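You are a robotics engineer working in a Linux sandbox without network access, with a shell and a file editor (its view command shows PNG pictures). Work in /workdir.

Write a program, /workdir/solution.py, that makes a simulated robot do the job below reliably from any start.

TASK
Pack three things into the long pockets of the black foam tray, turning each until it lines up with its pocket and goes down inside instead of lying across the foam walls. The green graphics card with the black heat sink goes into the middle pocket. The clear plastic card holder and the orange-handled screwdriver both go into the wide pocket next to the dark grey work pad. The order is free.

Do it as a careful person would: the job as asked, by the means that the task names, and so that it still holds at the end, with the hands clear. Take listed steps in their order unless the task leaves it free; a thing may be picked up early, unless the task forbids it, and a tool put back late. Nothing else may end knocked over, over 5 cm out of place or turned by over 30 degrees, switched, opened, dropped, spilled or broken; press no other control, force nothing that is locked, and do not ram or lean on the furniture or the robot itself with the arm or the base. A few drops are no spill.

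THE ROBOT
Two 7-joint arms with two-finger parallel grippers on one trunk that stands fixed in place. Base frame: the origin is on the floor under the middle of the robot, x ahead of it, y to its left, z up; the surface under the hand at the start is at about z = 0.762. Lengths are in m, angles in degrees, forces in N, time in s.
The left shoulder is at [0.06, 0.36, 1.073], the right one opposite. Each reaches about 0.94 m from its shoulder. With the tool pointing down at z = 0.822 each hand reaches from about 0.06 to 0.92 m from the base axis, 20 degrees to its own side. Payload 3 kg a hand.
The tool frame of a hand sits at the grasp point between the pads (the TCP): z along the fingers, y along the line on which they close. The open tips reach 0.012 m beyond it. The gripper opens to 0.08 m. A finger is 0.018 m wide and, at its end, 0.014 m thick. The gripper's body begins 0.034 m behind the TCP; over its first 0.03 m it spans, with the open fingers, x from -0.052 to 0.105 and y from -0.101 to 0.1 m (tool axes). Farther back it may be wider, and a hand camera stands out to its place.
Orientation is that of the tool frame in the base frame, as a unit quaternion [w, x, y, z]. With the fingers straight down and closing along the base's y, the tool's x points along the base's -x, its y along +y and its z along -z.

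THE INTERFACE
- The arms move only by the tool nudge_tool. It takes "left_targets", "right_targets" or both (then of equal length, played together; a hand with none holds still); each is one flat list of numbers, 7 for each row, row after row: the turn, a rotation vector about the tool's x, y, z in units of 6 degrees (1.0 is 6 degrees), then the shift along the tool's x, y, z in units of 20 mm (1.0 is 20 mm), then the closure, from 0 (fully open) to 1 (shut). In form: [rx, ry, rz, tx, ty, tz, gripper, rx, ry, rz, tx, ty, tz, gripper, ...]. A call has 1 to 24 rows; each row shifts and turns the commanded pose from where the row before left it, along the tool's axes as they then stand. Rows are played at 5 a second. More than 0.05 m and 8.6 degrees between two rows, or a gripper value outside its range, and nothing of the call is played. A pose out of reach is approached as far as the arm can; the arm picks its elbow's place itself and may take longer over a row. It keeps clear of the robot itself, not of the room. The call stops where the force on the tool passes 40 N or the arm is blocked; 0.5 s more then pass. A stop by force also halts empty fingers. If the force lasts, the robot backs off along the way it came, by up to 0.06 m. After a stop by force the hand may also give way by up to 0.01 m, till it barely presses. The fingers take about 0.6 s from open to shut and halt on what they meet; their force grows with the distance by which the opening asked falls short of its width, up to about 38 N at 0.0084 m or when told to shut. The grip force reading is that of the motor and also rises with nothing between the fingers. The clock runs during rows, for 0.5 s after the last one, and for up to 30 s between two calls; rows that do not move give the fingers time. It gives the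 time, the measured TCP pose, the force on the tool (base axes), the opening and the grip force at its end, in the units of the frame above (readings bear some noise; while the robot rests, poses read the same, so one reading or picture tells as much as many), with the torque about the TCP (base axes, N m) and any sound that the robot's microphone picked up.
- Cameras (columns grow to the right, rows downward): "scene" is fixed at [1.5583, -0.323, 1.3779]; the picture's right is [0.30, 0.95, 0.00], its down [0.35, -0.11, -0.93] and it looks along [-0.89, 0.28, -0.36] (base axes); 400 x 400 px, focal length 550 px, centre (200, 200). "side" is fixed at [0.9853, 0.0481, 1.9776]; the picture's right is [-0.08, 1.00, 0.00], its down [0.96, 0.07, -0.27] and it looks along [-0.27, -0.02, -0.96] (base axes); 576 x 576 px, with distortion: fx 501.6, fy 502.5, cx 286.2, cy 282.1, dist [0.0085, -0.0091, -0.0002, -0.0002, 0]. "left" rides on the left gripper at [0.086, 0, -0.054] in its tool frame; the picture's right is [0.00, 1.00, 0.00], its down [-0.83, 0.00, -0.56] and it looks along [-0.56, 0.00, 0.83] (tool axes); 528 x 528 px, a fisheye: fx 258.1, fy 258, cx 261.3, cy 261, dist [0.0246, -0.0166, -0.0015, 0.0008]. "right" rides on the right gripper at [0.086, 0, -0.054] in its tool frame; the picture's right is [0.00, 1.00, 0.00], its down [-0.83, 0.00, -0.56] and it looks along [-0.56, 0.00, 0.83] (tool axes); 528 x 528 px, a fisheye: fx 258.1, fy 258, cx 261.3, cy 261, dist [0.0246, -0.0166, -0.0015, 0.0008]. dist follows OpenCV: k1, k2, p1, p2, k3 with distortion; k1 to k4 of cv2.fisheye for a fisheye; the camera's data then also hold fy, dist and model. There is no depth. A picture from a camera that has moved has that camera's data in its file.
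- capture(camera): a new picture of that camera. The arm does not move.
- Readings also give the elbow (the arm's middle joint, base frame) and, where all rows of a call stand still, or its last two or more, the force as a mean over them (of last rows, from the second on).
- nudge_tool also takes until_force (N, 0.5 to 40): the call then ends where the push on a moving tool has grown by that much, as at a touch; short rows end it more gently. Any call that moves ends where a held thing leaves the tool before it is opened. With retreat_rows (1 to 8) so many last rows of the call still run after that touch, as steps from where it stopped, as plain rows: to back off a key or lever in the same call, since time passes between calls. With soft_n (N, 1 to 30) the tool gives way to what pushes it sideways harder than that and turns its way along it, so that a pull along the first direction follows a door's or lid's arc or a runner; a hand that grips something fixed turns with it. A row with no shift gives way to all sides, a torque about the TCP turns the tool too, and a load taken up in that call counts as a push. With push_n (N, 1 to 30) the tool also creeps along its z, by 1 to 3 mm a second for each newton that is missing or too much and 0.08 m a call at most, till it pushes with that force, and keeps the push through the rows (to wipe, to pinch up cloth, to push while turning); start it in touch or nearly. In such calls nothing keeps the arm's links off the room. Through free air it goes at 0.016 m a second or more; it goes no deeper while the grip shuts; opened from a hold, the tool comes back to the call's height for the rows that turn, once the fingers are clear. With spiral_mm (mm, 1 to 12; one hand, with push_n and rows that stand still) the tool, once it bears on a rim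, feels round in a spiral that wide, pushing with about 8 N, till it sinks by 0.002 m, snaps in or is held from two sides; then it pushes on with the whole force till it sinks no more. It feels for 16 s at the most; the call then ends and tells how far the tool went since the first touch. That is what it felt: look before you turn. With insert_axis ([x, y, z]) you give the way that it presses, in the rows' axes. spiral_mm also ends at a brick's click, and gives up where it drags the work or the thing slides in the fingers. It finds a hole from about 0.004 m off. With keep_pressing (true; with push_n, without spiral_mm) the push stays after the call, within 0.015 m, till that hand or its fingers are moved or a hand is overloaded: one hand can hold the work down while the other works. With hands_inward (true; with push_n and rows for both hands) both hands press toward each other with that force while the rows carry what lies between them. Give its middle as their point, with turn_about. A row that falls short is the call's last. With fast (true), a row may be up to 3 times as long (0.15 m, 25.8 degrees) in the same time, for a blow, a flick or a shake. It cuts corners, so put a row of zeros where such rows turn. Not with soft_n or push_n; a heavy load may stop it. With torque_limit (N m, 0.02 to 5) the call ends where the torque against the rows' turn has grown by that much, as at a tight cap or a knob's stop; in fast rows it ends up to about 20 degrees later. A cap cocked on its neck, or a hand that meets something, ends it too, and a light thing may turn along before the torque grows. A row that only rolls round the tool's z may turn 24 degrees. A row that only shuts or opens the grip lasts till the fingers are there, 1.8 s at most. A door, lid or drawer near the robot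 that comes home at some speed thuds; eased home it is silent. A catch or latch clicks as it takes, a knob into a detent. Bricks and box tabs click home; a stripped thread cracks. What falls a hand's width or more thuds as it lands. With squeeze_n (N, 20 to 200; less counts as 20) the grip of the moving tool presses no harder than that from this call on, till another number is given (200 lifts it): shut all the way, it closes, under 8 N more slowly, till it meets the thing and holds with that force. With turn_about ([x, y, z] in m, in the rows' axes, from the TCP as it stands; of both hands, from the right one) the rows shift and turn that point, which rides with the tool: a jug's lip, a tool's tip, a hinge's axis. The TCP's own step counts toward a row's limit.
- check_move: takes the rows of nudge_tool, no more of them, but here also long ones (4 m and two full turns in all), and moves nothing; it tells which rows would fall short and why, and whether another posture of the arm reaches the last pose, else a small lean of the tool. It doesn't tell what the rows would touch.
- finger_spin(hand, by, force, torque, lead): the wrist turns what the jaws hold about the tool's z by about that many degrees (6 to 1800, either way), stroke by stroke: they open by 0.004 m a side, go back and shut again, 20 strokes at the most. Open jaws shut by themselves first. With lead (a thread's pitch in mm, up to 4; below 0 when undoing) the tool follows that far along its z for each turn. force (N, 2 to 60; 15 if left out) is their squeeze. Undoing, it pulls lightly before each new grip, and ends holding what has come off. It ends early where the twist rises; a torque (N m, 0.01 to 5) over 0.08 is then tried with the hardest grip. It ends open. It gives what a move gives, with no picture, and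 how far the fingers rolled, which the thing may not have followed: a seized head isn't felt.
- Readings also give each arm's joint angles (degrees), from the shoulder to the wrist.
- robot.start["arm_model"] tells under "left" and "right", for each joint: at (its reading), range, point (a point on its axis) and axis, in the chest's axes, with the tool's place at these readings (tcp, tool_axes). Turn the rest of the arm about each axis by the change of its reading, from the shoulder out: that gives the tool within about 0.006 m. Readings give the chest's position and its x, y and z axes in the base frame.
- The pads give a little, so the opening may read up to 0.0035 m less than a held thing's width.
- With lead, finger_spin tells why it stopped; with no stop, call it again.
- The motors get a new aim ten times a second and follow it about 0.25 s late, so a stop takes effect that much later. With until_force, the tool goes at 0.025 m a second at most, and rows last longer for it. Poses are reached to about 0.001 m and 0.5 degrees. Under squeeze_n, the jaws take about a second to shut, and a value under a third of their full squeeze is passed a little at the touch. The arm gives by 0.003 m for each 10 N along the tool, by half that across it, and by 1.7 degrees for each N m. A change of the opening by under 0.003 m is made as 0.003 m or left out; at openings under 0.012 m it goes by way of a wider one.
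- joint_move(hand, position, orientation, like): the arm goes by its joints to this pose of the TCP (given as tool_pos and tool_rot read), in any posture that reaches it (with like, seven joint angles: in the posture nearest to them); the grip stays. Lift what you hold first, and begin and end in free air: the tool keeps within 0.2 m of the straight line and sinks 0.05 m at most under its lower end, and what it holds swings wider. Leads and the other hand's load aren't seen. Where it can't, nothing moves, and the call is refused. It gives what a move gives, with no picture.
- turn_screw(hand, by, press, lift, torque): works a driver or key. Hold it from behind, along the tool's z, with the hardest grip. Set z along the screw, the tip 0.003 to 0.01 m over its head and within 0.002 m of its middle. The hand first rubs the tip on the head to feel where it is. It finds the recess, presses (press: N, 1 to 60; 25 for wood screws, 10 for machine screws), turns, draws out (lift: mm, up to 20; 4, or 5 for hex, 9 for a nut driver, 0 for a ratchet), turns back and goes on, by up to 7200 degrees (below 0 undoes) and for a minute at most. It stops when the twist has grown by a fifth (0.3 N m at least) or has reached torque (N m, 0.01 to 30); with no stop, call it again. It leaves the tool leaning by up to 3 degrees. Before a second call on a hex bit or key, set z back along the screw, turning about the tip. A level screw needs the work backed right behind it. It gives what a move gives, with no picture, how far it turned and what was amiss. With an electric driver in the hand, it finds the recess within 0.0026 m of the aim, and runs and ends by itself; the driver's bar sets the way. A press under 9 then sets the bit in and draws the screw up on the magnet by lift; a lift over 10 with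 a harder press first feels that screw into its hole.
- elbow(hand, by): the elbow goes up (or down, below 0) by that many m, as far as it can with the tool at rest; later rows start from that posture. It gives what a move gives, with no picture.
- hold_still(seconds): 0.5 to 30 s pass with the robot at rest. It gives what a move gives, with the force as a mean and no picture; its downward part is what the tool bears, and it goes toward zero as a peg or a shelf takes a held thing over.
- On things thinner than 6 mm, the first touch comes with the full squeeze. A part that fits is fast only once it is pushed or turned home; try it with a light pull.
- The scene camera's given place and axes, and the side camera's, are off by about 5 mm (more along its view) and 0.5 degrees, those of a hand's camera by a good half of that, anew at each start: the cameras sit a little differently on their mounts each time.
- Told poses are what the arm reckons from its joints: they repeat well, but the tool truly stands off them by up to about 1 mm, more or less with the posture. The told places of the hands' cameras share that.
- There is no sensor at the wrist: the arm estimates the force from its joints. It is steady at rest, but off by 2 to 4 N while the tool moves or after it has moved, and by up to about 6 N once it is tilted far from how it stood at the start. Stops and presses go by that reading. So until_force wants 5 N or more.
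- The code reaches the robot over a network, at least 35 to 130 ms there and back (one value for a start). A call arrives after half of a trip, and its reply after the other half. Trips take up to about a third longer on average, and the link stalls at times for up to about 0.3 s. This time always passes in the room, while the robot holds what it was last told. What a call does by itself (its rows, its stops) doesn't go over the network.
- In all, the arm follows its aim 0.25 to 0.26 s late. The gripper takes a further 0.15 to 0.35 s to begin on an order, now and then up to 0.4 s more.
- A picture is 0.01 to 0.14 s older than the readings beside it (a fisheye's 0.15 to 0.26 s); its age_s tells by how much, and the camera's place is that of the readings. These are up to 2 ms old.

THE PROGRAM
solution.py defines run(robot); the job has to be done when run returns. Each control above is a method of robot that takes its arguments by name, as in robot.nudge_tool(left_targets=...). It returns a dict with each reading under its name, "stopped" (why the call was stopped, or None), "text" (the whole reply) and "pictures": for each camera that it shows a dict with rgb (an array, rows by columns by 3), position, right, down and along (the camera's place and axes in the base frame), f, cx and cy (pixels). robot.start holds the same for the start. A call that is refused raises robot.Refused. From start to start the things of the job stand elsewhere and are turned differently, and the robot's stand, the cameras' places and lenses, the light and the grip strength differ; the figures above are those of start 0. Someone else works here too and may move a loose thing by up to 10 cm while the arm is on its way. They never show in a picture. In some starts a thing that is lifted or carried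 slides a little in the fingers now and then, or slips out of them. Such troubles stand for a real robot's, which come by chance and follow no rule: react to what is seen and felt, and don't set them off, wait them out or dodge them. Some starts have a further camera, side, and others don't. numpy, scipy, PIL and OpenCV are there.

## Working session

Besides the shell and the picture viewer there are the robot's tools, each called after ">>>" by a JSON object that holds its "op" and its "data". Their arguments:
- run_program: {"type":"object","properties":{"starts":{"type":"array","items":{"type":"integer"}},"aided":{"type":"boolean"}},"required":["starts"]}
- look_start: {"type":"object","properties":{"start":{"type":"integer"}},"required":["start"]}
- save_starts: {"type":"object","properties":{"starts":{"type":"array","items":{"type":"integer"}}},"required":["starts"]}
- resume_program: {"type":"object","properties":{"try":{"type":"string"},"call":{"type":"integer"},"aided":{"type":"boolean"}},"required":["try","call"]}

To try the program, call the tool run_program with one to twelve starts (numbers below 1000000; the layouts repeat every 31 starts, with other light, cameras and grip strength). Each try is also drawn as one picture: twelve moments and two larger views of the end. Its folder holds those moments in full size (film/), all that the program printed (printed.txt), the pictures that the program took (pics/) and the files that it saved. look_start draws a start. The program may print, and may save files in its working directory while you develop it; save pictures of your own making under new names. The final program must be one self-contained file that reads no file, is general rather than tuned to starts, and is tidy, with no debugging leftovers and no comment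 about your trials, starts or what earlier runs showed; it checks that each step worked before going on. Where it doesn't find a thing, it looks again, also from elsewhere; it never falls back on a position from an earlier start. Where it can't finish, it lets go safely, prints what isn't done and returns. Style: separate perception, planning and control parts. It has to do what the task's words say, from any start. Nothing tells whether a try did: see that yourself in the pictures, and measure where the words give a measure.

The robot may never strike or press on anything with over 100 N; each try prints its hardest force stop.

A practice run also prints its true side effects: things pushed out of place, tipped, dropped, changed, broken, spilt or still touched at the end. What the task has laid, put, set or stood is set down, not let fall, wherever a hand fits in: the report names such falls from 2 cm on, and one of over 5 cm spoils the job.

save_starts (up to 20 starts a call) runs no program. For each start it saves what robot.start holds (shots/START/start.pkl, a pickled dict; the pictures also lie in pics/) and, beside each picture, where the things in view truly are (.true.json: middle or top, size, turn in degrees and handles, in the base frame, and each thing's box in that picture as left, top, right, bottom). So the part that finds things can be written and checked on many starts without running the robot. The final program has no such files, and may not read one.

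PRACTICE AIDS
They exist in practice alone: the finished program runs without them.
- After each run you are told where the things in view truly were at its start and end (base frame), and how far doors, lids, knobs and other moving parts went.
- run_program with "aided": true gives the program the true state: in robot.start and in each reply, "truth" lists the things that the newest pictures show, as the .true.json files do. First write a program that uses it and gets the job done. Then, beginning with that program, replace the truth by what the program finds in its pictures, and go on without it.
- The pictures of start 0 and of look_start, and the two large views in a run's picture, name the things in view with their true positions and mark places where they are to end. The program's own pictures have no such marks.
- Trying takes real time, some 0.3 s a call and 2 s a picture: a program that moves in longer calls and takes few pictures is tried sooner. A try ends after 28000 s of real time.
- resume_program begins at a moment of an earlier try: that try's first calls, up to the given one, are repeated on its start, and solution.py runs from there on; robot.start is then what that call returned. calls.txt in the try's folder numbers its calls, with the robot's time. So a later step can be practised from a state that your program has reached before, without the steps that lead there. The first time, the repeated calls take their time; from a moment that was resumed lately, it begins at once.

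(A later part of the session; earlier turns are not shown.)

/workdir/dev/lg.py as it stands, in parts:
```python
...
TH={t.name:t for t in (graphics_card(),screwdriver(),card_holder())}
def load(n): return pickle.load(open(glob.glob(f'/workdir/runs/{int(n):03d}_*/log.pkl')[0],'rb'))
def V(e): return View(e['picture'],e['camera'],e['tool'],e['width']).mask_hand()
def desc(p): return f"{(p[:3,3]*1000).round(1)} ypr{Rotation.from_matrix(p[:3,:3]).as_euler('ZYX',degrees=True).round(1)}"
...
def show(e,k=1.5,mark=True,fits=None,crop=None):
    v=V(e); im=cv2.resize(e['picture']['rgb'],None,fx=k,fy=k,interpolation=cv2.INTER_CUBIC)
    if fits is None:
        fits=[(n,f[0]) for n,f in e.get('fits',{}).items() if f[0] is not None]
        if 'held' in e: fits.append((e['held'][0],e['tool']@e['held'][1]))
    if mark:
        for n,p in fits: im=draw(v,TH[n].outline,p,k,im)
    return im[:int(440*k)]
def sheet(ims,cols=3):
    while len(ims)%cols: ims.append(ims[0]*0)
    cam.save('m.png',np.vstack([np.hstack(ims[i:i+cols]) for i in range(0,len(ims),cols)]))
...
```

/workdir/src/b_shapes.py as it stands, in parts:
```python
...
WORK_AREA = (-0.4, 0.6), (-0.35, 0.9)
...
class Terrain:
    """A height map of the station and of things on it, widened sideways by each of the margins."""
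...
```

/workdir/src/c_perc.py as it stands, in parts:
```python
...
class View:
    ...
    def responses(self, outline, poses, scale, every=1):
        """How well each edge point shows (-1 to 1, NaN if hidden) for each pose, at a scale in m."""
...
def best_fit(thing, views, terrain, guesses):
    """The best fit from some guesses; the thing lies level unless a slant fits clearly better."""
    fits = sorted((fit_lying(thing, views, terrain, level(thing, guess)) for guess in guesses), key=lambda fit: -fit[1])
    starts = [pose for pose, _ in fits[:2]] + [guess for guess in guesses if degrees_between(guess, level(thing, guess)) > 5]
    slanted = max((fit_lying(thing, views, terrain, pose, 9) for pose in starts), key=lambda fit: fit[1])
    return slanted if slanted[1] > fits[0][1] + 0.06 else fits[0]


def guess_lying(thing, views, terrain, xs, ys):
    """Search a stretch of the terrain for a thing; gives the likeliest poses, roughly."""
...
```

```bash
cd /workdir; cat src/d_plan.py
```

```text
# ======================================================================================
# Planning
# ======================================================================================
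# Choices are ranked by costs: about 1 is a slight risk, infinity rules a choice out.

BACK_OFF = shift(z=-0.06)  # from a grasp to the pose from which the hand looks at it
REGRIP_COST = 3.0
CROWDING = np.array([np.inf, 3.0, 1.5, 0.6, 0.2, 0.05, 0.0])  # by the number of margins kept


def crowding(gaps, needed=-0.001):
    """Cost of coming near the terrain sideways."""
    return CROWDING[(gaps >= needed).sum(-1)]


class Arm:
    """Kinematics of one arm, with balls that cover its links."""
    STRAIGHTEST = np.radians(28)  # the elbow is not stretched farther

    def __init__(self, start, side):
        model, chest = start["arm_model"][side], compose(np.transpose(start["chest axes"]), start["chest position"])
        self.home, self.limits = np.radians(model["at"]), np.radians(model["range"])
        self.limits[3, 0] = self.STRAIGHTEST
        self.pivots, self.axes = apply(chest, np.array(model["point"])), np.array(model["axis"]) @ chest[:3, :3].T
        self.axes /= np.linalg.norm(self.axes, axis=1, keepdims=True)
        self.tool = chest @ compose(Rotation.from_matrix(np.transpose(model["tool_axes"])).as_matrix(), model["tcp"])
        self.frame = np.eye(4)  # of the robot's base
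        self.wrist = apply(inverse(self.tool), self.pivots[4:5])[0]
        straight = self.links(np.where(np.arange(7) == 3, self.STRAIGHTEST, self.home)[None])[0, 4]
        self.span = np.linalg.norm(apply(straight, self.pivots[4:5]) - self.pivots[1])
        self.cover(-1 if side == "left" else 1)

    def cover(self, inward):
        shoulder, upper, elbow, wrist = self.pivots[1:5]
        along = self.axes[4] * np.sign(self.axes[4] @ (wrist - elbow))
        across, down = inward * self.axes[5], self.tool[:3, 2]
        flange = self.tool[:3, 3] + self.wrist[2] * down
        balls = [(2, upper, 0.065), (3, elbow - 0.055 * self.axes[3], 0.06), (3, elbow + 0.055 * self.axes[3], 0.06),
                 (4, wrist - 0.3 * along, 0.06), (4, wrist - 0.22 * along, 0.06),
                 (4, wrist - 0.17 * along + 0.04 * across, 0.05), (4, wrist - 0.12 * along + 0.085 * across, 0.04),
                 (4, wrist - 0.07 * along + 0.085 * across, 0.04), (4, wrist + 0.075 * across, 0.058),
                 (5, wrist, 0.055), (5, (wrist + flange) / 2, 0.05), (5, flange - 0.03 * down, 0.052),
                 (5, flange + 0.01 * down, 0.05), (6, flange + 0.055 * down, 0.047)]
        self.ball_links, self.ball_middles, radii = (np.array(column) for column in zip(*balls))
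        underside = [(0, 0, -1)] + [(np.cos(a) * np.cos(dip), np.sin(a) * np.cos(dip), -np.sin(dip))
                                    for dip in (0, 0.75) for a in np.arange(8) * np.pi / 4]
        self.ball_skins = radii[:, None, None] * np.array(underside)

    @property
    def shoulder(self):
        return apply(self.frame, self.pivots[1:2])[0]

    def links(self, joints):
        """How each link has moved from the home posture: (n, 7, 4, 4)."""
        turns = Rotation.from_rotvec(((joints - self.home)[..., None] * self.axes).reshape(-1, 3))
        turns = turns.as_matrix().reshape(-1, 7, 3, 3)
        moves = compose(turns, self.pivots - (turns @ self.pivots[..., None])[..., 0])
        moves[:, 0] = self.frame @ moves[:, 0]
        for joint in range(1, 7):
            moves[:, joint] = moves[:, joint - 1] @ moves[:, joint]
        return moves

    def solve(self, joints, tools, rounds):
        """Damped least squares from the given joints; gives the joints and whether they reach."""
        for remaining in range(rounds, -1, -1):
            links = self.links(joints)
            now = links[:, 6] @ self.tool
            error = np.hstack([(tools - now)[:, :3, 3], rotation_between(now, tools)])
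            reached = np.linalg.norm(error * (1, 1, 1, 0.1, 0.1, 0.1), axis=1) < 0.0007
            if reached.all() or not remaining:
                return joints, reached
            axes = (links[..., :3, :3] @ self.axes[..., None])[..., 0]
            pivots = (links[..., :3, :3] @ self.pivots[..., None])[..., 0] + links[..., :3, 3]
            rates = np.concatenate([np.cross(axes, now[:, None, :3, 3] - pivots), axes], 2)
            step = (rates @ np.linalg.solve(rates.transpose(0, 2, 1) @ rates + 1e-4 * np.eye(6), error[..., None]))[..., 0]
            step *= np.minimum(1, 0.35 / (np.abs(step).max(1, keepdims=True) + 1e-9))
            joints = np.clip(joints + step, *self.limits.T)

    def outlook(self, tools):
        """Without solving: the spare reach at these poses, and about how the last joint stands."""
        x, y, z = ((self.shoulder - tools[..., None, :3, 3]) @ tools[..., :3, :3])[..., 0, :].T
        spare = self.span - np.hypot(np.hypot(x, y) - np.hypot(*self.wrist[:2]), z - self.wrist[2])
        roll = self.home[6] - (self.axes[6] @ self.tool[:3, 2]) * (np.arctan2(y, x) - np.arctan2(*self.wrist[1::-1]))
        return spare, self.limits[6].mean() + wrapped(roll - self.limits[6].mean())

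    def strain(self, tools):
        """Cost of poses near the end of the reach or of the last joint's range."""
        spare, roll = self.outlook(tools)
        turn_left = np.degrees(np.minimum(roll - self.limits[6, 0], self.limits[6, 1] - roll))
        cost = 2 * np.maximum(0, 1 - spare / 0.02) ** 2 + 2 * np.maximum(0, 1 - turn_left / 45) ** 2
        return np.where((spare > 0) & (turn_left > 8) & (tilt(tools) < 58), cost, np.inf)

    def crowding(self, joints, terrain):
        links = self.links(joints)[:, self.ball_links]
        middles = (links[..., :3, :3] @ self.ball_middles[..., None])[..., 0] + links[..., :3, 3]
        return 3 * crowding(terrain.gaps((middles[:, :, None] + self.ball_skins).reshape(len(joints), -1, 3)), 0.005)

    def posture_cost(self, terrain, *stages):
        """Cost of the links coming near the terrain while the tool goes through these poses."""
        home_way, ways = self.tool[:3, 3] - self.pivots[1], (inverse(self.frame) @ stages[0])[:, :3, 3] - self.pivots[1]
        joints = np.tile(self.home, (len(ways), 1))
        joints[:, 0] += self.axes[0, 2] * (np.arctan2(ways[:, 1], ways[:, 0]) - np.arctan2(home_way[1], home_way[0]))
        joints[:, 6] = self.outlook(stages[0])[1]
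        cost = np.zeros(len(ways))
        for tools in stages:
            joints, reached = self.solve(joints, tools, 14)
            cost = np.maximum(cost, np.where(reached, self.crowding(joints, terrain), np.inf))
        return cost


def with_postures(arm, terrain, costs, count, *stages):
    """The costs with those of the arm's posture; all but the `count` cheapest are ruled out."""
    best = np.argsort(costs)[:count]
    best = best[np.isfinite(costs[best])]
    total = np.full(len(costs), np.inf)
    if len(best):
        total[best] = costs[best] + arm.posture_cost(terrain, *(stage[best] for stage in stages))
    return total


def plan_route(arm, joints, start, goal, points, terrain):
    """A way up, across and down for the tool and the points that ride on it.

    Gives its legs, each with whether it is well clear of everything; or None."""
    twist = rotation_between(start, goal)
    spins = (twist[2], twist[2] - 2 * np.pi * np.sign(twist[2])) if abs(twist[2]) > 0.5 else (twist[2],)
    routes, costs = [], []
    shares = np.linspace(0, 1, 29)[:, None]
    for spin, lift, pull in itertools.product(spins, (None, 0.0, 0.02, 0.05, 0.1, 0.18, 0.28), (0.0, 0.06, 0.18)):
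        ends = np.array([start, goal])
        if lift is not None:
            rises = ends[:, 2, 3].max() + lift - ends[:, 2, 3]
            inward = (arm.shoulder - ends[:, :3, 3]) * (1, 1, 0)
            ends[:, :3, 3] += rises[:, None] * ((0, 0, 1) + 5 * pull * inward)
        across = blend(ends[0], compose(turn("z", np.degrees(-spin))[:3, :3] @ goal[:3, :3], ends[1, :3, 3]), shares)
        across[:, :3, :3] = Rotation.from_rotvec(shares * (0, 0, spin)).as_matrix() @ across[:, :3, :3]
        inward = (arm.shoulder - across[14, :3, 3]) * (1, 1, 0)
        across[:, :3, 3] += pull * np.sin(np.pi * shares) * inward / np.linalg.norm(inward)
        route = np.vstack([blend(start, ends[0], np.arange(6) / 6), across, blend(ends[1], goal, np.arange(1, 7) / 6)])
        routes.append(route)
        costs.append(4 * distance_between(route[1:], route[:-1]).sum() + 0.3 * abs(spin))
    routes, costs = np.array(routes), np.array(costs)
    gaps = terrain.gaps(apply(routes, points))
    kept = (gaps >= MARGINS[TIGHT:]).sum(-1)
    start_allows = np.minimum(gaps[:, :1, 0], 0) - 0.001
    costs += np.where(gaps[..., 0] >= start_allows, (len(MARGINS) - 1 - kept) ** 1.5 * 0.2, np.inf).sum(1)
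    tracked, posture = np.tile(joints, (len(routes), 1)), []
    for tools in routes.transpose(1, 0, 2, 3)[1:]:
        tracked, reached = arm.solve(tracked, tools, 4)
        posture.append(np.minimum(arm.crowding(tracked, terrain), 40))
        costs += np.where(reached, 0.3 * posture[-1], np.inf)
    costs[(np.array(posture)[6:] >= 40).any(0)] = np.inf
    best = costs.argmin()
    if not np.isfinite(costs[best]):
        return None
    clear = (kept[best] >= ROOMY) & (np.r_[0, np.array(posture)[:, best]] < 1)
    return [(routes[best, leg], clear[leg].all()) for leg in (slice(0, 7), slice(6, 35), slice(34, 41))]


def plan_look(arms, tools_now, terrain, targets, earlier=()):
    """The arm and the tool pose for a good view of the target points, unlike the earlier ones."""
    middle = (targets.min(0) + targets.max(0)) / 2
    usual = 0.13 + 1.0 * np.linalg.norm(targets - middle, axis=1).max()
    tools, costs = [], []
    for yaw, slant, lean, factor in itertools.product(range(0, 360, 15), (10, 25, 40), (0, 15), (0.8, 1.0, 1.3)):
        eye = middle + factor * usual * (turn("z", yaw) @ turn("y", -slant))[:3, 2]
        attitude = (turn("z", yaw) @ turn("y", -lean) @ DOWN)[:3, :3]
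        tools.append(compose(attitude, eye - attitude @ CAMERA_PLACE))
        costs.append(2 * abs(factor - 1) + ((slant - lean - 15) / 30) ** 2 + lean / 40
                     + sum(4 * max(0, 1 - np.linalg.norm(eye - other) / 0.15) for other in earlier))
    tools = np.array(tools)
    costs = np.array(costs) + 6 * terrain.hides(apply(tools, CAMERA_PLACE[None])[:, 0], targets).mean(1)
    rays = apply(inverse(tools), targets) - CAMERA_PLACE
    aslant = np.degrees(np.arccos(rays @ CAMERA_AXIS / np.linalg.norm(rays, axis=-1)))
    costs += 20 * ((aslant > 42) | (rays[..., 0] < -1.1 * rays[..., 2])).mean(1)
    costs += 10 * crowding(terrain.gaps(apply(tools, hand_points(OPEN))), 0.04)
    choices = []
    for side, arm in arms.items():
        effort = distance_between(tools_now[side], tools) + degrees_between(tools_now[side], tools) / 150
        total = with_postures(arm, terrain, costs + effort + arm.strain(tools), 60, tools)
        choices.append((total.min(), side, tools[total.argmin()]))
    cost, side, tool = min(choices, key=lambda choice: choice[0])
    return (side, tool) if np.isfinite(cost) else None


def pick_costs(arm, terrain, tools, openings):
    """Cost of coming in to each of these grasp poses with the fingers open so far."""
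    costs = np.maximum(arm.strain(tools), arm.strain(tools @ BACK_OFF))
    for opening in np.unique(openings):
        chosen = np.isfinite(costs) & (openings == opening)
        way_in = tools[chosen, None] @ blend(np.eye(4), BACK_OFF, (0, 0.2, 0.5, 1))
        costs[chosen] += crowding(terrain.gaps(apply(way_in, hand_points(opening))).min(1))
    return costs


def plan_picks(arm, now, terrain, thing, pose):
    """The grasps by which an arm, whose tool is at `now`, can take the thing; cheapest first."""
    tools = pose @ np.array([grasp.pose for grasp in thing.grasps])
    costs = pick_costs(arm, terrain, tools, np.array([grasp.opening for grasp in thing.grasps]))
    costs += np.minimum(1.5, 10 * distance_between(now, tools @ BACK_OFF) + degrees_between(now, tools) / 30)
    costs = with_postures(arm, terrain, costs + [grasp.cost for grasp in thing.grasps], 200, tools @ BACK_OFF, tools)
    return [(costs[i], thing.grasps[i]) for i in np.argsort(costs) if np.isfinite(costs[i])]


@dataclass
class Placement:
    cost: float
    hover: np.ndarray  # tool pose from which the thing is lowered
    tool: np.ndarray  # tool pose at which it is let go
    pose: np.ndarray  # of the thing then
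    numbers: np.ndarray = None  # those from which plan_packing made it


def plan_packing(arm, terrain, clutter, thing, held, width, earlier=None):
    """The best way to lay a thing, held at this pose in the tool, in its pocket; or None.

    Seven numbers tell a way: how far along the pocket, to which side, the thing's yaw, pitch and
    roll, its swing between the pads, and its resting pose. They are bred from random ones."""
    attitudes = np.array([turn("z", yaw) @ rest for rest in thing.rests for yaw in (0, 180)])
    low, high = np.array([0, -1, -10, -22, -22, 0, 0]), np.array([0.25, 1, 10, 22, 22, thing.swing, len(attitudes) - 0.01])
    hand = hand_points(width + 0.004)
    fingers = finger_sections(width + 0.004).reshape(-1, 3)

    def judge(numbers):
        along, aside, *_, swing, rest = numbers.T
        poses = turn("ZYX", numbers[:, 2:5]) @ attitudes[rest.astype(int)]
        tools = poses @ inverse(turn("y", np.sign(held[0, 0]) * swing[:, None]) @ held)
        entering = np.hstack([apply(poses, thing.corners), apply(tools, fingers)])
        least, most = entering.min(1), entering.max(1)
        play = np.maximum(0, (np.ptp(thing.pocket) - (most - least)[:, 1]) / 2 - 0.005)
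        moves = np.stack([0.006 + along - least[:, 0], np.mean(thing.pocket) - (least + most)[:, 1] / 2 + aside * play,
                          POCKET_FLOOR - least[:, 2]], 1)
        poses[:, :3, 3] += moves
        tools[:, :3, 3] += moves
        hopeful = arm.outlook(tools)[0] > -0.005
        numbers, poses, tools = numbers[hopeful], poses[hopeful], tools[hopeful]
        own_gaps = terrain.gaps(apply(poses, thing.points))
        gaps = np.minimum(own_gaps, terrain.gaps(apply(tools, hand)))
        poses, tools = raised(poses, -gaps[:, 0]), raised(tools, -gaps[:, 0])
        hovers = raised(poses @ inverse(held), FOAM_TOP + 0.02 - apply(poses, thing.corners)[..., 2].min(1))
        rests = attitudes[numbers[:, 6].astype(int)]
        fall = (apply(poses, thing.middle[None]) - apply(rests, thing.middle[None]))[:, 0, 2] - POCKET_FLOOR
        points = apply(poses, thing.points)
        perch = (points[..., 2] - terrain.above(points, TIGHT)).max(1) - POCKET_FLOOR
        covered = clutter.query(points[:, ::2, :2], distance_upper_bound=0.004)[0] < 1
        costs = ((fall / 0.025) ** 2 + np.where(fall < 0.043, 0, 50) + (perch / 0.013) ** 2 + 5 * covered.mean(1)
                 + (own_gaps - gaps)[:, 0] / 0.015 + 0.1 * crowding(gaps, gaps[:, :1] - 0.004)
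                 + 4 * numbers[:, 0] + ((numbers[:, 1:6] / (2, 10, 30, 16, 45)) ** 2).sum(1)
                 + 0.7 * np.maximum(arm.strain(tools), arm.strain(hovers)) + crowding(terrain.gaps(apply(hovers, hand))))
        costs = with_postures(arm, terrain, costs, 60, hovers, tools)
        return [Placement(costs[i], hovers[i], tools[i], poses[i], numbers[i]) for i in np.where(np.isfinite(costs))[0]]

    if earlier is None:
        numbers = RANDOM.uniform(low, high, (1500, 7))
        numbers[:, 1:5] *= RANDOM.uniform(0, 1, (1500, 4)) ** (1, 2, 0.5, 1)
    else:
        numbers = earlier.numbers + RANDOM.normal(0, 0.04, (300, 7)) * (high - low) * (np.arange(7) < 6)
    best = []
    for scatter in (0.12, 0.07, 0.04, 0.02, 0.0):
        best = sorted(best + judge(np.clip(numbers, low, high)), key=lambda placement: placement.cost)[:12]
        if not best:
            return None
        numbers = np.repeat([placement.numbers for placement in best], 300 // len(best), 0)
        numbers[:, :6] += RANDOM.normal(0, scatter, (len(numbers), 6)) * (high - low)[:6]
    return best[0] if best[0].cost < 20 else None


def is_on_bench(thing, poses):
    (near, far), (end, _) = BENCH
    x, y, z = np.moveaxis(apply(poses, thing.corners), -1, 0)
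    return ((x > near + 0.03) & (x < far) & (y > end + 0.04)).all(-1) & (abs(z.min(-1) - BENCH_TOP) < 0.002)


def bench_spots(thing):
    """Poses in which a thing may be laid on the bench for a new grip."""
    (near, far), (end, _) = BENCH
    spots = pose_grid(grid((near + 0.08, far - 0.07), (end + 0.1, 0.35), 0.04, BENCH_TOP), thing.rests[:1],
                      np.arange(0, 360, 20)).astype(float)
    return spots[is_on_bench(thing, spots)]


def laying_costs(arm, terrain, thing, spots, held, width):
    """Cost of laying the thing, held at this pose in the tool, at each of the spots."""
    tools = spots @ inverse(held)
    return (pick_costs(arm, terrain, tools, np.full(len(spots), min(OPEN, width + 0.02)))
            + 10 * crowding(terrain.gaps(apply(spots, thing.points)), -0.003))


def plan_laying(arm, terrain, thing, held, width, near):
    """A way to lay a held thing on the bench, as near as may be to the pose `near`; or None."""
    spots = np.vstack([bench_spots(thing), near[None]]) if is_on_bench(thing, near) else bench_spots(thing)
    tools = raised(spots @ inverse(held), 0.001)
    costs = (laying_costs(arm, terrain, thing, spots, held, width)
             + 40 * distance_between(near, spots) + degrees_between(near, spots) / 15)
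    costs = with_postures(arm, terrain, costs, 60, tools @ BACK_OFF, tools)
    best = costs.argmin()
    return Placement(costs[best], tools[best] @ BACK_OFF, tools[best], spots[best]) if np.isfinite(costs[best]) else None


def plan_descent(terrain, placement, held, width):
    """Tool poses from the hover to the release: down, then the swing between the pads, if any."""
    unswung, shares = placement.pose @ inverse(held), np.linspace(0, 1, 25)
    way = np.vstack([blend(placement.hover, unswung, shares), blend(unswung, placement.tool, shares[2::2])])
    return raised(way, np.clip(0.0005 - terrain.gaps(apply(way, hand_points(width)))[:, 0], 0.0005, 0.03))


@dataclass
class Transfer:
    """Take the thing by this grasp and pack it or, with a spot, lay it there for a new grip."""
    cost: float
    side: str
    grasp: Grasp
    placement: Placement = None
    spot: np.ndarray = None


def plan_transfer(arms, tools_now, terrain, clutter, thing, pose, packings):
    """The best next move for a thing that lies at this pose, or None.

    packings: a store of the placements already worked out for it on this terrain."""
    def packing(side, grasp):
        key = side, grasp.squared.tobytes()
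        if key not in packings:
            packings[key] = plan_packing(arms[side], terrain, clutter, thing, inverse(grasp.squared), grasp.width)
        return packings[key]

    def distinct(ranked, count):
        first = {}
        for cost, grasp in ranked:
            first.setdefault(grasp.squared.tobytes(), (cost, grasp))
        return list(first.values())[:count]

    picks = {side: distinct(plan_picks(arm, tools_now[side], terrain, thing, pose), 8) for side, arm in arms.items()}
    choices = [Transfer(cost + packing(side, grasp).cost, side, grasp, packing(side, grasp))
               for side in arms for cost, grasp in picks[side] if packing(side, grasp)]
    if min((choice.cost for choice in choices), default=np.inf) > REGRIP_COST + 2:
        spots = bench_spots(thing)
        onward = np.full(len(spots), np.inf)
        plain = distinct(sorted(((grasp.cost, grasp) for grasp in thing.grasps), key=lambda pair: pair[0]), 10)
        for (side, arm), (cost, grasp) in itertools.product(arms.items(), plain):
            if packing(side, grasp):
                onward = np.minimum(onward, cost + packing(side, grasp).cost + pick_costs(
                    arm, terrain, spots @ grasp.pose, np.full(len(spots), grasp.opening)))
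        onward += 3 * distance_between(pose, spots) + degrees_between(pose, spots) / 200
        spots, onward = spots[np.argsort(onward)[:300]], np.sort(onward)[:300]
        for side, arm in arms.items():
            for cost, grasp in picks[side]:
                tools = spots @ grasp.squared
                costs = onward + laying_costs(arm, terrain, thing, spots, inverse(grasp.squared), grasp.width)
                costs = with_postures(arm, terrain, costs, 30, tools)
                choices.append(Transfer(cost + costs.min() + REGRIP_COST, side, grasp, spot=spots[costs.argmin()]))
    best = min(choices, key=lambda choice: choice.cost, default=None)
    return best if best and np.isfinite(best.cost) else None
```

```bash
cd /workdir; cat src/e_ctrl.py; cat dev/footer.py dev/lg.py dev/s1.py dev/t1.py
```

```text
# ======================================================================================
# Control
# ======================================================================================

class Trouble(Exception):
    """A step did not go as planned."""


def paced(way, metres, degrees, gentle_end=0.0):
    """Poses along a way, one for each row: at most so far apart, and closer toward both ends."""
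    efforts = np.maximum(distance_between(way[:-1], way[1:]) / metres, degrees_between(way[:-1], way[1:]) / degrees)
    marks = np.r_[0, np.cumsum(efforts + 1e-9)]
    stops, left = [], marks[-1]
    while left > 0.01:
        stops.append(marks[-1] - left)
        left -= min(1.0, 0.35 * len(stops), 0.3 + 0.35 * max(0.0, left - gentle_end / metres))
    stops = np.array(stops[1:] + [marks[-1]])
    after = np.clip(np.searchsorted(marks, stops), 1, len(marks) - 1)
    return blend(way[after - 1], way[after], (stops - marks[after - 1]) / (marks[after] - marks[after - 1]))


class Hand:
    """One arm with its gripper and camera."""

    def __init__(self, robot, readings, side):
        self.robot, self.readings, self.side = robot, readings, side
        self.arm = Arm(robot.start, side)
        self.closure = 0.0
        self.gripped = None  # width of what it holds
        self.parked = False
        self.told_mount = inverse(self.pose) @ self.camera_pose(robot.start["pictures"][side])
        self.mount = find_mount(robot.start["pictures"][side], self.told_mount)

    def reading(self, name):
        return np.array(self.readings[f"{self.side}_{name}"], float)

    @property
    def pose(self):
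        attitude = Rotation.from_quat(np.roll(self.reading("tool_rot"), -1)).as_matrix()
        return self.arm.frame @ compose(attitude, self.reading("tool_pos"))

    @property
    def width(self):
        return float(self.reading("width"))

    @property
    def joints(self):
        return np.radians(self.reading("joint angles"))

    def camera_pose(self, picture):
        axes = np.transpose([picture[name] for name in ("right", "down", "along")])
        return self.arm.frame @ compose(Rotation.from_matrix(axes).as_matrix(), picture["position"])

    def view(self, picture):
        tool = self.camera_pose(picture) @ inverse(self.told_mount)
        return View(picture, tool @ self.mount, tool, self.width).mask_hand()

    def look(self):
        return self.view(self.robot.capture(camera=self.side)["pictures"][self.side])

    def play(self, poses, **options):
        """Go through the poses, a row for each; gives why the robot stopped, or None."""
        self.parked = False
        for first in range(0, len(poses), 24):
            chain = np.vstack([self.pose[None], poses[first:first + 24]])
            moves = inverse(chain[:-1]) @ chain[1:]
            turns = np.degrees(Rotation.from_matrix(moves[:, :3, :3]).as_rotvec())
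            rows = np.c_[turns / 6, moves[:, :3, 3] / 0.02, np.full(len(moves), self.closure)]
            try:
                reply = self.robot.nudge_tool(**{f"{self.side}_targets": rows.ravel().tolist()}, **options)
            except self.robot.Refused as refusal:
                raise Trouble(f"a move was refused: {refusal}") from refusal
            self.readings.update(reply)
            if self.gripped and self.width < self.gripped / 3:
                self.gripped = None
                raise Trouble("it has left the fingers")
            if reply["stopped"]:
                return reply["stopped"]
        return None

    def glide(self, way):
        """Go along a way through free air."""
        poses = paced(np.vstack([self.pose[None], way]), *((0.03, 6) if self.gripped else (0.04, 7)))
        stopped = self.play(np.vstack([poses, poses[-1:]]))
        if stopped or distance_between(self.pose, way[-1]) > 0.01:
            raise Trouble(f"the {self.side} hand did not get through: {stopped or 'out of reach'}")

    def creep(self, way, gentle_end=0.0):
        """Go slowly along a way till its end or a touch; gives how far from its end the tool stays."""
        start = self.pose
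        for _ in range(5):
            unloaded = self.reading("contact_force")
            poses = paced(np.vstack([self.pose[None], way]), 0.005, 2, gentle_end)
            if not self.play(poses, until_force=7):
                break
            if np.linalg.norm(self.reading("contact_force") - unloaded) > 4.5:
                self.ease_off(start)
                break
            way = way[min(len(way) - 1, 1 + np.argmin(distance_between(self.pose, way)
                                                      + degrees_between(self.pose, way) / 400)):]
        return distance_between(self.pose, way[-1])

    def ease_off(self, start):
        """Take the pressure off what the tool has touched."""
        self.play(blend(self.pose, start, min(1.0, 0.0012 / (distance_between(self.pose, start) + 1e-6))))

    def raise_elbow(self):
        """Undo the sideways drift of the elbow that long turns of the tool bring about."""
        if abs(self.joints[2]) > np.radians(12):
            self.readings.update(self.robot.elbow(hand=self.side, by=0.2))

    def open(self, width):
        self.gripped, self.closure = None, float(np.clip(1 - width / OPEN, 0, 1))
        if abs(self.width - width) > 0.002:
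            self.play(self.pose[None])

    def grip(self, width):
        """Shut the fingers; whether they have met something of about this width."""
        self.closure = 1.0
        self.play(self.pose[None])
        self.gripped = self.width if abs(self.width - width) < 0.006 else None
        return self.gripped is not None


class Packer:
    """Does the job, and keeps what is known about where the things lie."""

    def __init__(self, robot):
        readings = dict(robot.start)
        self.hands = {side: Hand(robot, readings, side) for side in ("left", "right")}
        self.arms = {side: hand.arm for side, hand in self.hands.items()}
        self.things = [graphics_card(), screwdriver(), card_holder()]
        self.poses = {}  # where each thing was last seen or is expected
        self.seen = set()  # the things whose pose a picture has borne out since they were last handled
        self.clutter = None
        self.first_pictures = robot.start["pictures"]

    # ---- knowledge

    def terrain(self, without=None):
        return Terrain([(thing, pose) for thing, pose in self.poses.items() if thing is not without])

    def tools(self):
        return {side: hand.pose for side, hand in self.hands.items()}

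    def rebase(self, tray, views):
        """Make the frame in which all is reckoned that of the tray, just found at this pose."""
        change = inverse(tray)
        for arm in self.arms.values():
            arm.frame = change @ arm.frame
        for view in views:
            view.camera, view.tool = change @ view.camera, change @ view.tool
        self.poses = {thing: change @ pose for thing, pose in self.poses.items()}

    def sight(self, thing, views, everywhere=False):
        """Find a thing in the views, about where it is expected or everywhere; whether it shows."""
        terrain, expected = self.terrain(thing), self.poses.get(thing)
        area = WORK_AREA if everywhere or expected is None else expected[:2, 3:] + (-0.14, 0.14)
        guesses = guess_lying(thing, views, terrain, *area) + ([] if expected is None else [expected])
        pose, score = best_fit(thing, views, terrain, guesses) if guesses else (None, 0)
        if score < THING_SEEN:
            return False
        self.poses[thing] = pose
        self.seen.add(thing)
        return True

    def is_done(self, thing):
        return thing in self.seen and is_packed(thing, self.poses[thing])

    # ---- moving about

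    def travel(self, hand, goal, load=None, held=None):
        """Take a hand, and what it holds, to a pose in free air."""
        points = hand_points(hand.width)
        if load:
            points = np.vstack([points, apply(held, load.points)])
        route = plan_route(hand.arm, hand.joints, hand.pose, goal, points, self.terrain(load))
        if route is None:
            raise Trouble(f"there is no free way for the {hand.side} hand")
        for way, clear in route:
            if distance_between(way[0], way[-1]) < 0.0005 and degrees_between(way[0], way[-1]) < 0.3:
                continue
            if clear:
                hand.glide(way[1:])
            elif hand.creep(way[1:]) > 0.004:
                raise Trouble(f"the {hand.side} hand has touched something on its way")

    def park(self, hand):
        if not hand.parked:
            self.travel(hand, hand.arm.frame @ shift(0.33, 0.45 if hand.side == "left" else -0.42, 1.16) @ DOWN)
            hand.raise_elbow()
            hand.parked = True

    def hand_for_work(self, side):
        """The hand on that side, once the other one is out of its way."""
        self.park(self.hands["left" if side == "right" else "right"])
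        return self.hands[side]

    def look_at(self, targets, earlier=()):
        """A view of the target points, from elsewhere than the earlier views."""
        choice = plan_look(self.arms, self.tools(), self.terrain(), targets, [view.camera[:3, 3] for view in earlier])
        if choice is None:
            raise Trouble("no hand can get a view")
        hand = self.hand_for_work(choice[0])
        self.travel(hand, choice[1])
        hand.open(OPEN)
        return hand.look()

    # ---- finding

    def survey(self):
        """Find the tray, the things and what already lies in the pockets."""
        views = [hand.view(self.first_pictures[side]) for side, hand in self.hands.items()]
        tray = find_tray(views)
        for change in (shift(z=0.07), shift(-0.08, 0, 0.03), shift(0.12)):
            if tray is None:
                for hand in self.hands.values():
                    hand.creep((change @ hand.pose)[None])
                views = [hand.look() for hand in self.hands.values()]
                tray = find_tray(views)
        if tray is None:
            raise Trouble("the tray is not to be seen")
        self.rebase(tray, views)
        for thing in self.things:
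            self.sight(thing, views)
        views = []
        for _ in range(3):
            views.append(self.look_at(POCKET_FLOORS, views))
            tray = tray_offset(views[-1], 0.006)
            if tray is not None:
                self.rebase(tray, views)
                self.clutter = cKDTree(find_clutter(views[-1])[:, :2])
                return
        raise Trouble("the pockets are not to be seen from close by")

    def search(self, thing):
        """Look for a thing from several places, first where it is expected, till it shows."""
        views = []
        stretches = [grid(*stretch) for stretch in SEARCH_STRETCHES]
        if thing in self.poses:
            expected = self.poses[thing]
            stretches.sort(key=lambda points: np.linalg.norm(points - expected[:3, 3], axis=1).min())
            stretches = [raised_points(apply(expected, thing.corners))] * 2 + stretches
        for targets in stretches:
            try:
                views.append(self.look_at(targets, views))
            except Trouble:
                continue
            if self.sight(thing, views[-1:], everywhere=len(views) > 1):
                return True
        return False

    # ---- handling

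    def close_in(self, thing):
        """Bring a hand just above the thing, for a grasp planned on a look from about there."""
        terrain, packings, looked_from = self.terrain(thing), {}, None
        for _ in range(5):
            transfer = plan_transfer(self.arms, self.tools(), terrain, self.clutter, thing, self.poses[thing], packings)
            self.seen.discard(thing)
            if transfer is None:
                raise Trouble("no hand can take it as it lies")
            hand, hover = self.hand_for_work(transfer.side), self.poses[thing] @ transfer.grasp.pose @ BACK_OFF
            self.travel(hand, hover)
            hand.open(transfer.grasp.opening)
            if looked_from is not None and distance_between(looked_from, hover) < 0.025 and degrees_between(looked_from, hover) < 17:
                return hand, transfer
            if not self.sight(thing, [hand.look()]):
                raise Trouble("it is no longer where it was")
            looked_from = hand.pose
        raise Trouble("its place is not sure")

    def pick(self, hand, thing, grasp):
        """Go in, shut the fingers on the thing and lift it."""
        tool = self.poses[thing] @ grasp.pose
        short = hand.creep(blend(tool @ BACK_OFF, tool, np.linspace(0.1, 1, 12)), gentle_end=0.005)
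        taken = short < 0.004 and hand.grip(grasp.width)
        if not taken:
            hand.open(grasp.opening)
        lifted = hand.creep(blend(hand.pose, tool @ BACK_OFF, np.linspace(0.1, 1, 10))) < 0.01
        if not taken:
            raise Trouble("the fingers have not got it")
        if not lifted:
            raise Trouble("it is caught on something")

    def check_held(self, hand, thing, held, view):
        """The thing's pose in the tool as the view shows it."""
        fits = [fit_held(thing, view, held, slide, degrees) for slide, degrees in ((0.0006, 1), (0.003, 6), (0.006, 20))]
        held, score = max(fits, key=lambda fit: fit[1] + 0.05 * (fit is fits[0]))
        if score < HELD_SEEN:
            raise Trouble("it does not sit in the fingers as it should")
        return held

    def put(self, hand, thing, held, placement, spot):
        """Carry a held thing to its pocket or, without a placement there, to a spot on the bench."""
        terrain = self.terrain(thing)
        for attempt in range(5):
            view = hand.look()
            held = self.check_held(hand, thing, held, view)
            over_pocket = attempt > 0 and placement is not None
            if over_pocket and (tray := tray_offset(view, 0.002)) is not None:
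                self.rebase(tray, [view])
            if placement is not None:
                placement = (plan_packing(hand.arm, terrain, self.clutter, thing, held, hand.gripped, placement)
                             or plan_packing(hand.arm, terrain, self.clutter, thing, held, hand.gripped))
            chosen = placement or plan_laying(hand.arm, terrain, thing, held, hand.gripped, spot)
            if chosen is None:
                raise Trouble("there is no place for it")
            try:
                self.travel(hand, chosen.hover, thing, held)
                if placement is not None and not over_pocket:
                    continue
                descent = plan_descent(terrain, chosen, held, hand.gripped)
                short = hand.creep(descent, gentle_end=0.006)
            finally:
                self.poses[thing] = hand.pose @ held
            if short < 0.012:
                self.let_go(hand, chosen.hover)
                self.poses[thing] = chosen.pose
                return
            hand.creep(descent[:1])
        raise Trouble("it does not go down")

    def let_go(self, hand, hover):
        """Open as far as there is room, and draw the fingers out toward the hover pose."""
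        widths = np.minimum(hand.gripped + np.array([0.022, 0.014, 0.01]), OPEN)
        hand.open(next((width for width in widths if BARE_STATION.gaps(apply(hand.pose, hand_points(width)))[1] > -0.002),
                       hand.gripped + 0.007))
        hand.creep(compose(hand.pose[:3, :3], hover[:3, 3])[None])

    def free_hands(self, thing):
        """Set down whatever a hand still holds, right under it, and lift the hands off the work."""
        for hand in self.hands.values():
            try:
                if hand.gripped:
                    hover = hand.pose
                    hand.creep(raised(hover, BENCH_TOP - hover[2, 3])[None])
                    self.let_go(hand, hover)
                elif hand.closure == 1.0:
                    hand.open(0.03)
            except Trouble:
                pass
            rise = FOAM_TOP + 0.03 - hand.pose[2, 3]
            if rise > 0 and BARE_STATION.gaps(apply(hand.pose, hand_points(hand.width)))[-1] < 0.02:
                hand.creep(raised(hand.pose, rise)[None])

    def pack(self, thing):
        """Move a thing, by as many grips as it takes, till it is seen in its pocket."""
        for _ in range(9):
            try:
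                if thing not in self.seen and not self.search(thing):
                    print(f"The {thing.name} is not to be found.")
                    return
                if self.is_done(thing):
                    return
                hand, transfer = self.close_in(thing)
                spot = self.poses[thing] if transfer.spot is None else transfer.spot
                self.pick(hand, thing, transfer.grasp)
                self.put(hand, thing, inverse(transfer.grasp.squared), transfer.placement, spot)
                hand.open(OPEN)
                self.sight(thing, [hand.look()])
            except Trouble as trouble:
                print(f"Trouble with the {thing.name}: {trouble}.")
                self.free_hands(thing)

    def run(self):
        self.survey()
        for _ in range(3):
            for thing in self.things:
                self.pack(thing)
            view = self.look_at(POCKET_FLOORS)
            for thing in self.things:
                self.sight(thing, [view])
            if all(self.is_done(thing) for thing in self.things):
                return


def raised_points(points):
    return points + (0, 0, 0.005)


POCKET_FLOORS = np.vstack([grid((0.03, 0.27), (low + 0.02, high - 0.02), 0.04, POCKET_FLOOR + 0.005)
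                           for low, high in (WIDE_POCKET, MIDDLE_POCKET)])
SEARCH_STRETCHES = [((-0.3, -0.05), (-0.1, 0.2), 0.05, BENCH_TOP + 0.01), ((-0.3, -0.05), (0.2, 0.5), 0.05, BENCH_TOP + 0.01),
                    ((-0.3, -0.05), (0.5, 0.7), 0.05, BENCH_TOP + 0.01), ((0.0, 0.3), (-0.2, 0.14), 0.05, FOAM_TOP),
                    ((0.03, 0.3), (-0.17, -0.11), 0.03, POCKET_FLOOR + 0.01), ((0.03, 0.3), (-0.03, 0.03), 0.03, POCKET_FLOOR + 0.01),
                    ((-0.02, 0.05), (0.12, 0.45), 0.05, PAD_TOP + 0.01)]
HELD_SEEN = 0.2


def run(robot):
    packer = Packer(robot)
    try:
        packer.run()
    except Trouble as trouble:
        print(f"Stopped: {trouble}.")
    for hand in packer.hands.values():
        try:
            packer.park(hand)
        except Trouble as trouble:
            print(f"Could not draw back: {trouble}.")
    left = [thing.name for thing in packer.things if not packer.is_done(thing)]
    print(f"Not packed: {', '.join(left)}." if left else "All three things are packed.")


# ---------------- development only ----------------
import pickle as _pk, time as _tm, traceback as _tb
_LOG=[]; _ST={}
def _d(p): return 'None' if p is None else f"{(p[:3,3]*1000).round(1).tolist()} ypr{Rotation.from_matrix(p[:3,:3]).as_euler('ZYX',degrees=True).round(1).tolist()}"
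def _wrap(obj,name,fmt):
    f=obj[name] if isinstance(obj,dict) else getattr(obj,name)
    def g(*a,**k):
        t=_tm.process_time()
        try: r=f(*a,**k)
        except Trouble as e:
            print(f"   !! {name}: {e}"); raise
        m=fmt(r,*a,**k)
        if m: print(f"[{_ST['r'].get('time_s',0):.0f}s c{_ST['n']}] {name}: {m} ({_tm.process_time()-t:.1f})")
        return r
    if isinstance(obj,dict): obj[name]=g
    else: setattr(obj,name,g)
class _Rob:
    def __init__(s,r): s.r=r; s.start=r.start; s.Refused=r.Refused; _ST['r']=r.start; _ST['n']=0
    def __getattr__(s,n):
        def g(**k):
            r=getattr(s.r,n)(**k); _ST['n']+=1
            if n=='capture': _ST['truth']=r.get('truth')
            else:
                _ST['r']=r
                if r.get('stopped'):
                    h='left' if 'left_targets' in k else 'right'
                    print(f"   stop c{_ST['n']}: {r['stopped'][:70]} F {r[h+'_contact_force']} w {r[h+'_width']} z {r[h+'_tool_pos'][2]}")
                snd=[l for l in r.get('text','').split('\n') if 'sound' in l.lower()]
                if snd: print('   ',snd)
            return r
        return g
def _look(v,hand):
    _LOG.append(dict(n=_ST['n'],side=hand.side,picture=v.picture,camera=v.camera,tool=v.tool,width=v.width,frame=hand.arm.frame,truth=_ST.get('truth'),poses={t.name:p for t,p in _ST['p'].poses.items()},gripped=hand.gripped))
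    return f"#{len(_LOG)-1} {hand.side} tool {_d(v.tool@inverse(DOWN))} q {np.degrees(hand.joints).round().tolist()}"
G=globals()
_wrap(Hand,'look',_look)
_wrap(G,'find_tray',lambda r,*a:_d(r)); _wrap(G,'tray_offset',lambda r,v,d:_d(r)+(f" sc {match(TRAY,[v],r[None],.0012)[0]:.2f}" if r is not None else ''))
_fl=fit_lying; _SC=[]
def fit_lying(*a,**k):
    r=_fl(*a,**k); _SC.append(r); return r
def _sight(r,s,t,v,**k):
    sc=[round(float(x[1]),2) for x in _SC]; _SC.clear()
    if _LOG: _LOG[-1].setdefault('fits',{})[t.name]=(s.poses.get(t),r,max(sc+[0]))
    return f"{t.name} {r} {_d(s.poses.get(t))} {sc}"
_wrap(Packer,'sight',_sight)
_fh=fit_held; _HC=[]
def fit_held(*a,**k):
    r=_fh(*a,**k); _HC.append(round(float(r[1]),2)); return r
def _ch(r,s,h,t,held,v):
    sc=list(_HC); _HC.clear(); _LOG[-1]['held']=(t.name,r); return f"{t.name} change {_d(r@inverse(held))} {sc} w {h.width}"
_wrap(Packer,'check_held',_ch)
_wrap(G,'plan_transfer',lambda r,*a:'None' if r is None else f"{r.side} cost {r.cost:.1f} grasp {_d(r.grasp.pose@inverse(DOWN))} open {r.grasp.opening} spot {_d(r.spot)}")
_wrap(G,'plan_descent',lambda r,t,p,*a:f"cost {p.cost:.1f} thing {_d(p.pose)} tool {_d(p.tool@inverse(DOWN))} swing {None if p.numbers is None else round(p.numbers[5])}")
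_wrap(Hand,'creep',lambda r,h,*a,**k:f"short {r*1000:.1f} F {h.reading('contact_force').tolist()}" if r>0.0015 or k else None)
_wrap(Hand,'raise_elbow',lambda r,h:f"{np.degrees(h.joints).round().tolist()}")
_wrap(Hand,'grip',lambda r,h,w:f"{r} w {h.width}")
_run=run; _pi=Packer.__init__
def _init(s,r): _ST['p']=s; _pi(s,r)
Packer.__init__=_init
def run(robot):
    try: _run(_Rob(robot))
    except Exception: print(_tb.format_exc())
    finally:
        print('time',_ST['r'].get('time_s'),'calls',_ST['n'],'cpu',round(_tm.process_time())); _pk.dump(_LOG,open('log.pkl','wb'))
from t1 import *
import cam,glob
np.set_printoptions(precision=2,suppress=True,linewidth=170)
TH={t.name:t for t in (graphics_card(),screwdriver(),card_holder())}
def load(n): return pickle.load(open(glob.glob(f'/workdir/runs/{int(n):03d}_*/log.pkl')[0],'rb'))
def V(e): return View(e['picture'],e['camera'],e['tool'],e['width']).mask_hand()
def desc(p): return f"{(p[:3,3]*1000).round(1)} ypr{Rotation.from_matrix(p[:3,:3]).as_euler('ZYX',degrees=True).round(1)}"
def err(a,b):
    d=inverse(b)@a; return np.r_[d[:3,3]*1000,np.degrees(Rotation.from_matrix(d[:3,:3]).as_rotvec())]
def show(e,k=1.5,mark=True,fits=None,crop=None):
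    v=V(e); im=cv2.resize(e['picture']['rgb'],None,fx=k,fy=k,interpolation=cv2.INTER_CUBIC)
    if fits is None:
        fits=[(n,f[0]) for n,f in e.get('fits',{}).items() if f[0] is not None]
        if 'held' in e: fits.append((e['held'][0],e['tool']@e['held'][1]))
    if mark:
        for n,p in fits: im=draw(v,TH[n].outline,p,k,im)
    return im[:int(440*k)]
def sheet(ims,cols=3):
    while len(ims)%cols: ims.append(ims[0]*0)
    cam.save('m.png',np.vstack([np.hstack(ims[i:i+cols]) for i in range(0,len(ims),cols)]))
if __name__=='__main__':
    ims=[]
    for a in sys.argv[1:]:
        r,ids=a.split(':'); L=load(r)
        for i in ids.split(','):
            im=show(L[int(i.rstrip('n'))],1.25,not i.endswith('n')); cv2.putText(im,f'{r}:{i}',(5,20),0,.6,(255,255,0),1); ims.append(im)
    sheet(ims,min(3,len(ims)))
from lg import *
L=load(6); ter=Terrain()
th=TH['screwdriver']
for i in (0,6,8,9,15,20,21,22,28,33):
    v=V(L[i]); t0=time.time(); g=guess_lying(th,[v],ter,*WORK_AREA); p,sc=best_fit(th,[v],ter,g); print(i,desc(p),round(sc,2),round(time.time()-t0,1))
import pickle,time,sys
import glob
exec(compile(''.join(open(f).read() for f in sorted(glob.glob('/workdir/src/*.py'))),'all','exec'))
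from summ import truth
from base import q2R
def mkview(P,r,h,fix=np.eye(4),mask=True):
    tool=compose(q2R(r[h+'_tool_rot']),r[h+'_tool_pos']); R=Rotation.from_matrix(np.array([P['right'],P['down'],P['along']]).T).as_matrix()
    cam=compose(R,P['position']); cam=tool@fix@inverse(tool)@cam
    v=View(P,cam,tool,r[h+'_width']); return v.mask_hand() if mask else v
def station(s):
    t=truth(s)['foam tray screw pocket']; return shift(*t['top'][:2])@turn('z',t['yaw']+90)@shift(-.2685)
def draw(v,o,pose,k=2,im=None):
    if im is None:
        im=v.picture['rgb'].copy(); im[v.clear==0]//=2; im=cv2.resize(im,None,fx=k,fy=k,interpolation=cv2.INTER_CUBIC)
    seen=inverse(v.camera)@pose
    if o.round_about_x:
        a,r=seen[:3,0],seen[:3,3]; s=np.cross(a,r)*np.sign(a@r); s/=np.linalg.norm(s); seen[:3,1]=s; seen[:3,2]=np.cross(a,s)
    for u in v.pixels(apply(seen,o.points)): cv2.circle(im,(int((u[0]+.5)*k),int((u[1]+.5)*k)),1,(255,0,255),-1)
    return im
def calib(vs):
    return refine(fingers_outline(),vs,np.eye(4),(.003,.003,.003,0,0,0),(.003,.002,.001,.0006))
def toolview(P,r,h):
    v=mkview(P,r,h,mask=False); v.camera=inverse(v.tool)@v.camera; v.tool=np.eye(4); return v
```

View /workdir/start0/pics/000_side.png

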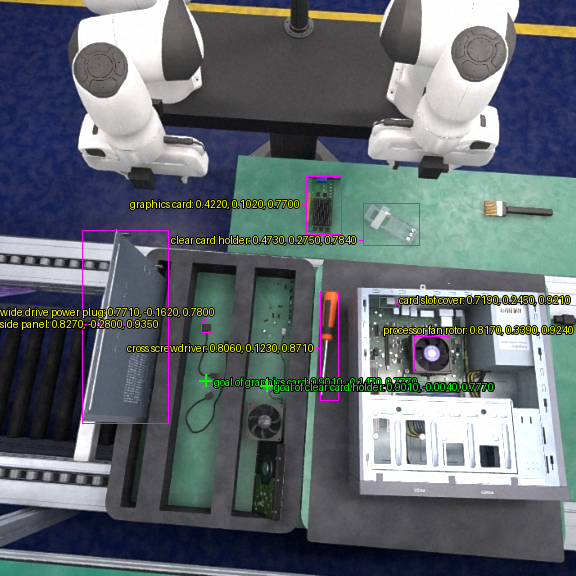

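```bash
cd /workdir/dev; cat > s2.py <<'E'
from lg import *
L=load(6); ter=Terrain()
th=TH['screwdriver']; ims=[]
for i in (6,15,20,21,22,28):
    v=V(L[i]); t0=time.time(); g=guess_lying(th,[v],ter,*WORK_AREA); p,sc=best_fit(th,[v],ter,g); print(i,desc(p),round(sc,2),round(time.time()-t0,1))
    r=v.responses(th.outline,p[None],.0015)[0]; print(np.isfinite(r).sum(),len(r))
    ims.append(show(L[i],1.1,True,[('screwdriver',p)]))
sheet(ims)
E
python s2.py; cat cam.py | head -60; cat ../build.sh
```

```text
6 [108.3 131.3 872.8] ypr[-3.   2.5  0. ] 0.67 0.7
82 82
15 [ 480.2 -136.9  865.7] ypr[-112.7    2.5    0. ] 0.49 0.7
25 82
20 [593.4 315.7 857. ] ypr[-91.8   2.5   0. ] 0.47 0.8
18 82
21 [-43.1 255.3 859.7] ypr[-87.3   2.5   0. ] 0.48 0.6
16 82
22 [-39.9  58.9 870. ] ypr[-16.9   2.5  -0. ] 0.46 0.6
20 82
28 [ 65.9 595.3 913.9] ypr[52.5  2.5  0. ] 0.45 0.5
25 82
import numpy as np, cv2, pickle
def axes(p): return np.array([p['right'],p['down'],p['along']],float)
def project(p,P):
    P=np.asarray(P,float); c=(P-p['position'])@axes(p).T
    x,y,z=c[...,0],c[...,1],c[...,2]
    if p.get('model')=='fisheye':
        r=np.hypot(x,y)+1e-12; th=np.arctan2(r,z); k=p['dist']; t2=th*th
        d=th*(1+t2*(k[0]+t2*(k[1]+t2*(k[2]+t2*k[3]))))
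        a,b=d*x/r,d*y/r
    else:
        a,b=x/z,y/z
        if 'dist' in p:
            k1,k2,p1,p2,k3=p['dist']; r2=a*a+b*b; s=1+r2*(k1+r2*(k2+r2*k3))
            a,b=a*s+2*p1*a*b+p2*(r2+2*a*a),b*s+p1*(r2+2*b*b)+2*p2*a*b
    return np.stack([p['f']*a+p['cx'],p.get('fy',p['f'])*b+p['cy']],-1)
def ray(p,uv):
    uv=np.asarray(uv,float); a=(uv[...,0]-p['cx'])/p['f']; b=(uv[...,1]-p['cy'])/p.get('fy',p['f'])
    if p.get('model')=='fisheye':
        d=np.hypot(a,b)+1e-12; th=d.copy(); k=p['dist']
        for _ in range(8):
            t2=th*th; th=d/(1+t2*(k[0]+t2*(k[1]+t2*(k[2]+t2*k[3]))))
        v=np.stack([np.sin(th)*a/d,np.sin(th)*b/d,np.cos(th)],-1)
    else:
        v=np.stack([a,b,np.ones_like(a)],-1); v/=np.linalg.norm(v,axis=-1,keepdims=True)
    return v@axes(p)
def onz(p,uv,z):
    d=ray(p,uv); return p['position']+d*((z-p['position'][2])/d[...,2:3])
def tri(obs):
    A=np.zeros((3,3));b=np.zeros(3)
    for p,uv in obs:
        d=ray(p,np.array(uv,float)); M=np.eye(3)-np.outer(d,d); A+=M; b+=M@p['position']
    X=np.linalg.solve(A,b)
    return X,[float(np.round(np.linalg.norm(project(p,X)-uv),1)) for p,uv in obs]
def ortho(p,z,x0,x1,y0,y1,res,o=(0,0),yaw=0):
    X,Y=np.meshgrid(np.arange(x0,x1,res),np.arange(y0,y1,res),indexing='ij')
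    c,s=np.cos(np.radians(yaw)),np.sin(np.radians(yaw))
    uv=project(p,np.stack([o[0]+c*X-s*Y,o[1]+s*X+c*Y,np.full_like(X,z)],-1)).astype(np.float32)
    return cv2.remap(p['rgb'],uv[...,0],uv[...,1],cv2.INTER_CUBIC)
def grid(im,x0,y0,res,step=0.01,lab=2):
    im=np.ascontiguousarray(im).copy(); h,w=im.shape[:2]
    for k in range(int(np.ceil(x0/step)),int((x0+h*res)/step)+1):
        r=int(round((k*step-x0)/res)); cv2.line(im,(0,r),(10,r),(255,255,0),1)
        if k%lab==0: cv2.putText(im,f'{k*step:.2f}',(11,r+4),0,0.4,(255,255,0),1)
    for k in range(int(np.ceil(y0/step)),int((y0+w*res)/step)+1):
        c=int(round((k*step-y0)/res)); cv2.line(im,(c,0),(c,10),(255,255,0),1)
        if k%lab==0: cv2.putText(im,f'{k*step:.2f}',(c-14,22),0,0.4,(255,255,0),1)
    for k in range(int(np.ceil(x0/step)),int((x0+h*res)/step)+1):
      for l in range(int(np.ceil(y0/step)),int((y0+w*res)/step)+1):
        r=int(round((k*step-x0)/res));c=int(round((l*step-y0)/res))
        if 0<=r<h and 0<=c<w: im[r,c]=(255,255,0)
    return im
def save(f,im): cv2.imwrite('/workdir/dev/'+f,im[:,:,::-1])
def log(run): return {t:p for t,p,_ in pickle.load(open(f'/workdir/runs/{run}/log.pkl','rb'))}
#!/bin/sh
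cd /workdir; cat src/*.py > solution.py; [ "$1" = dev ] && cat dev/footer.py >> solution.py; python -c "import solution" && wc -l solution.py
```

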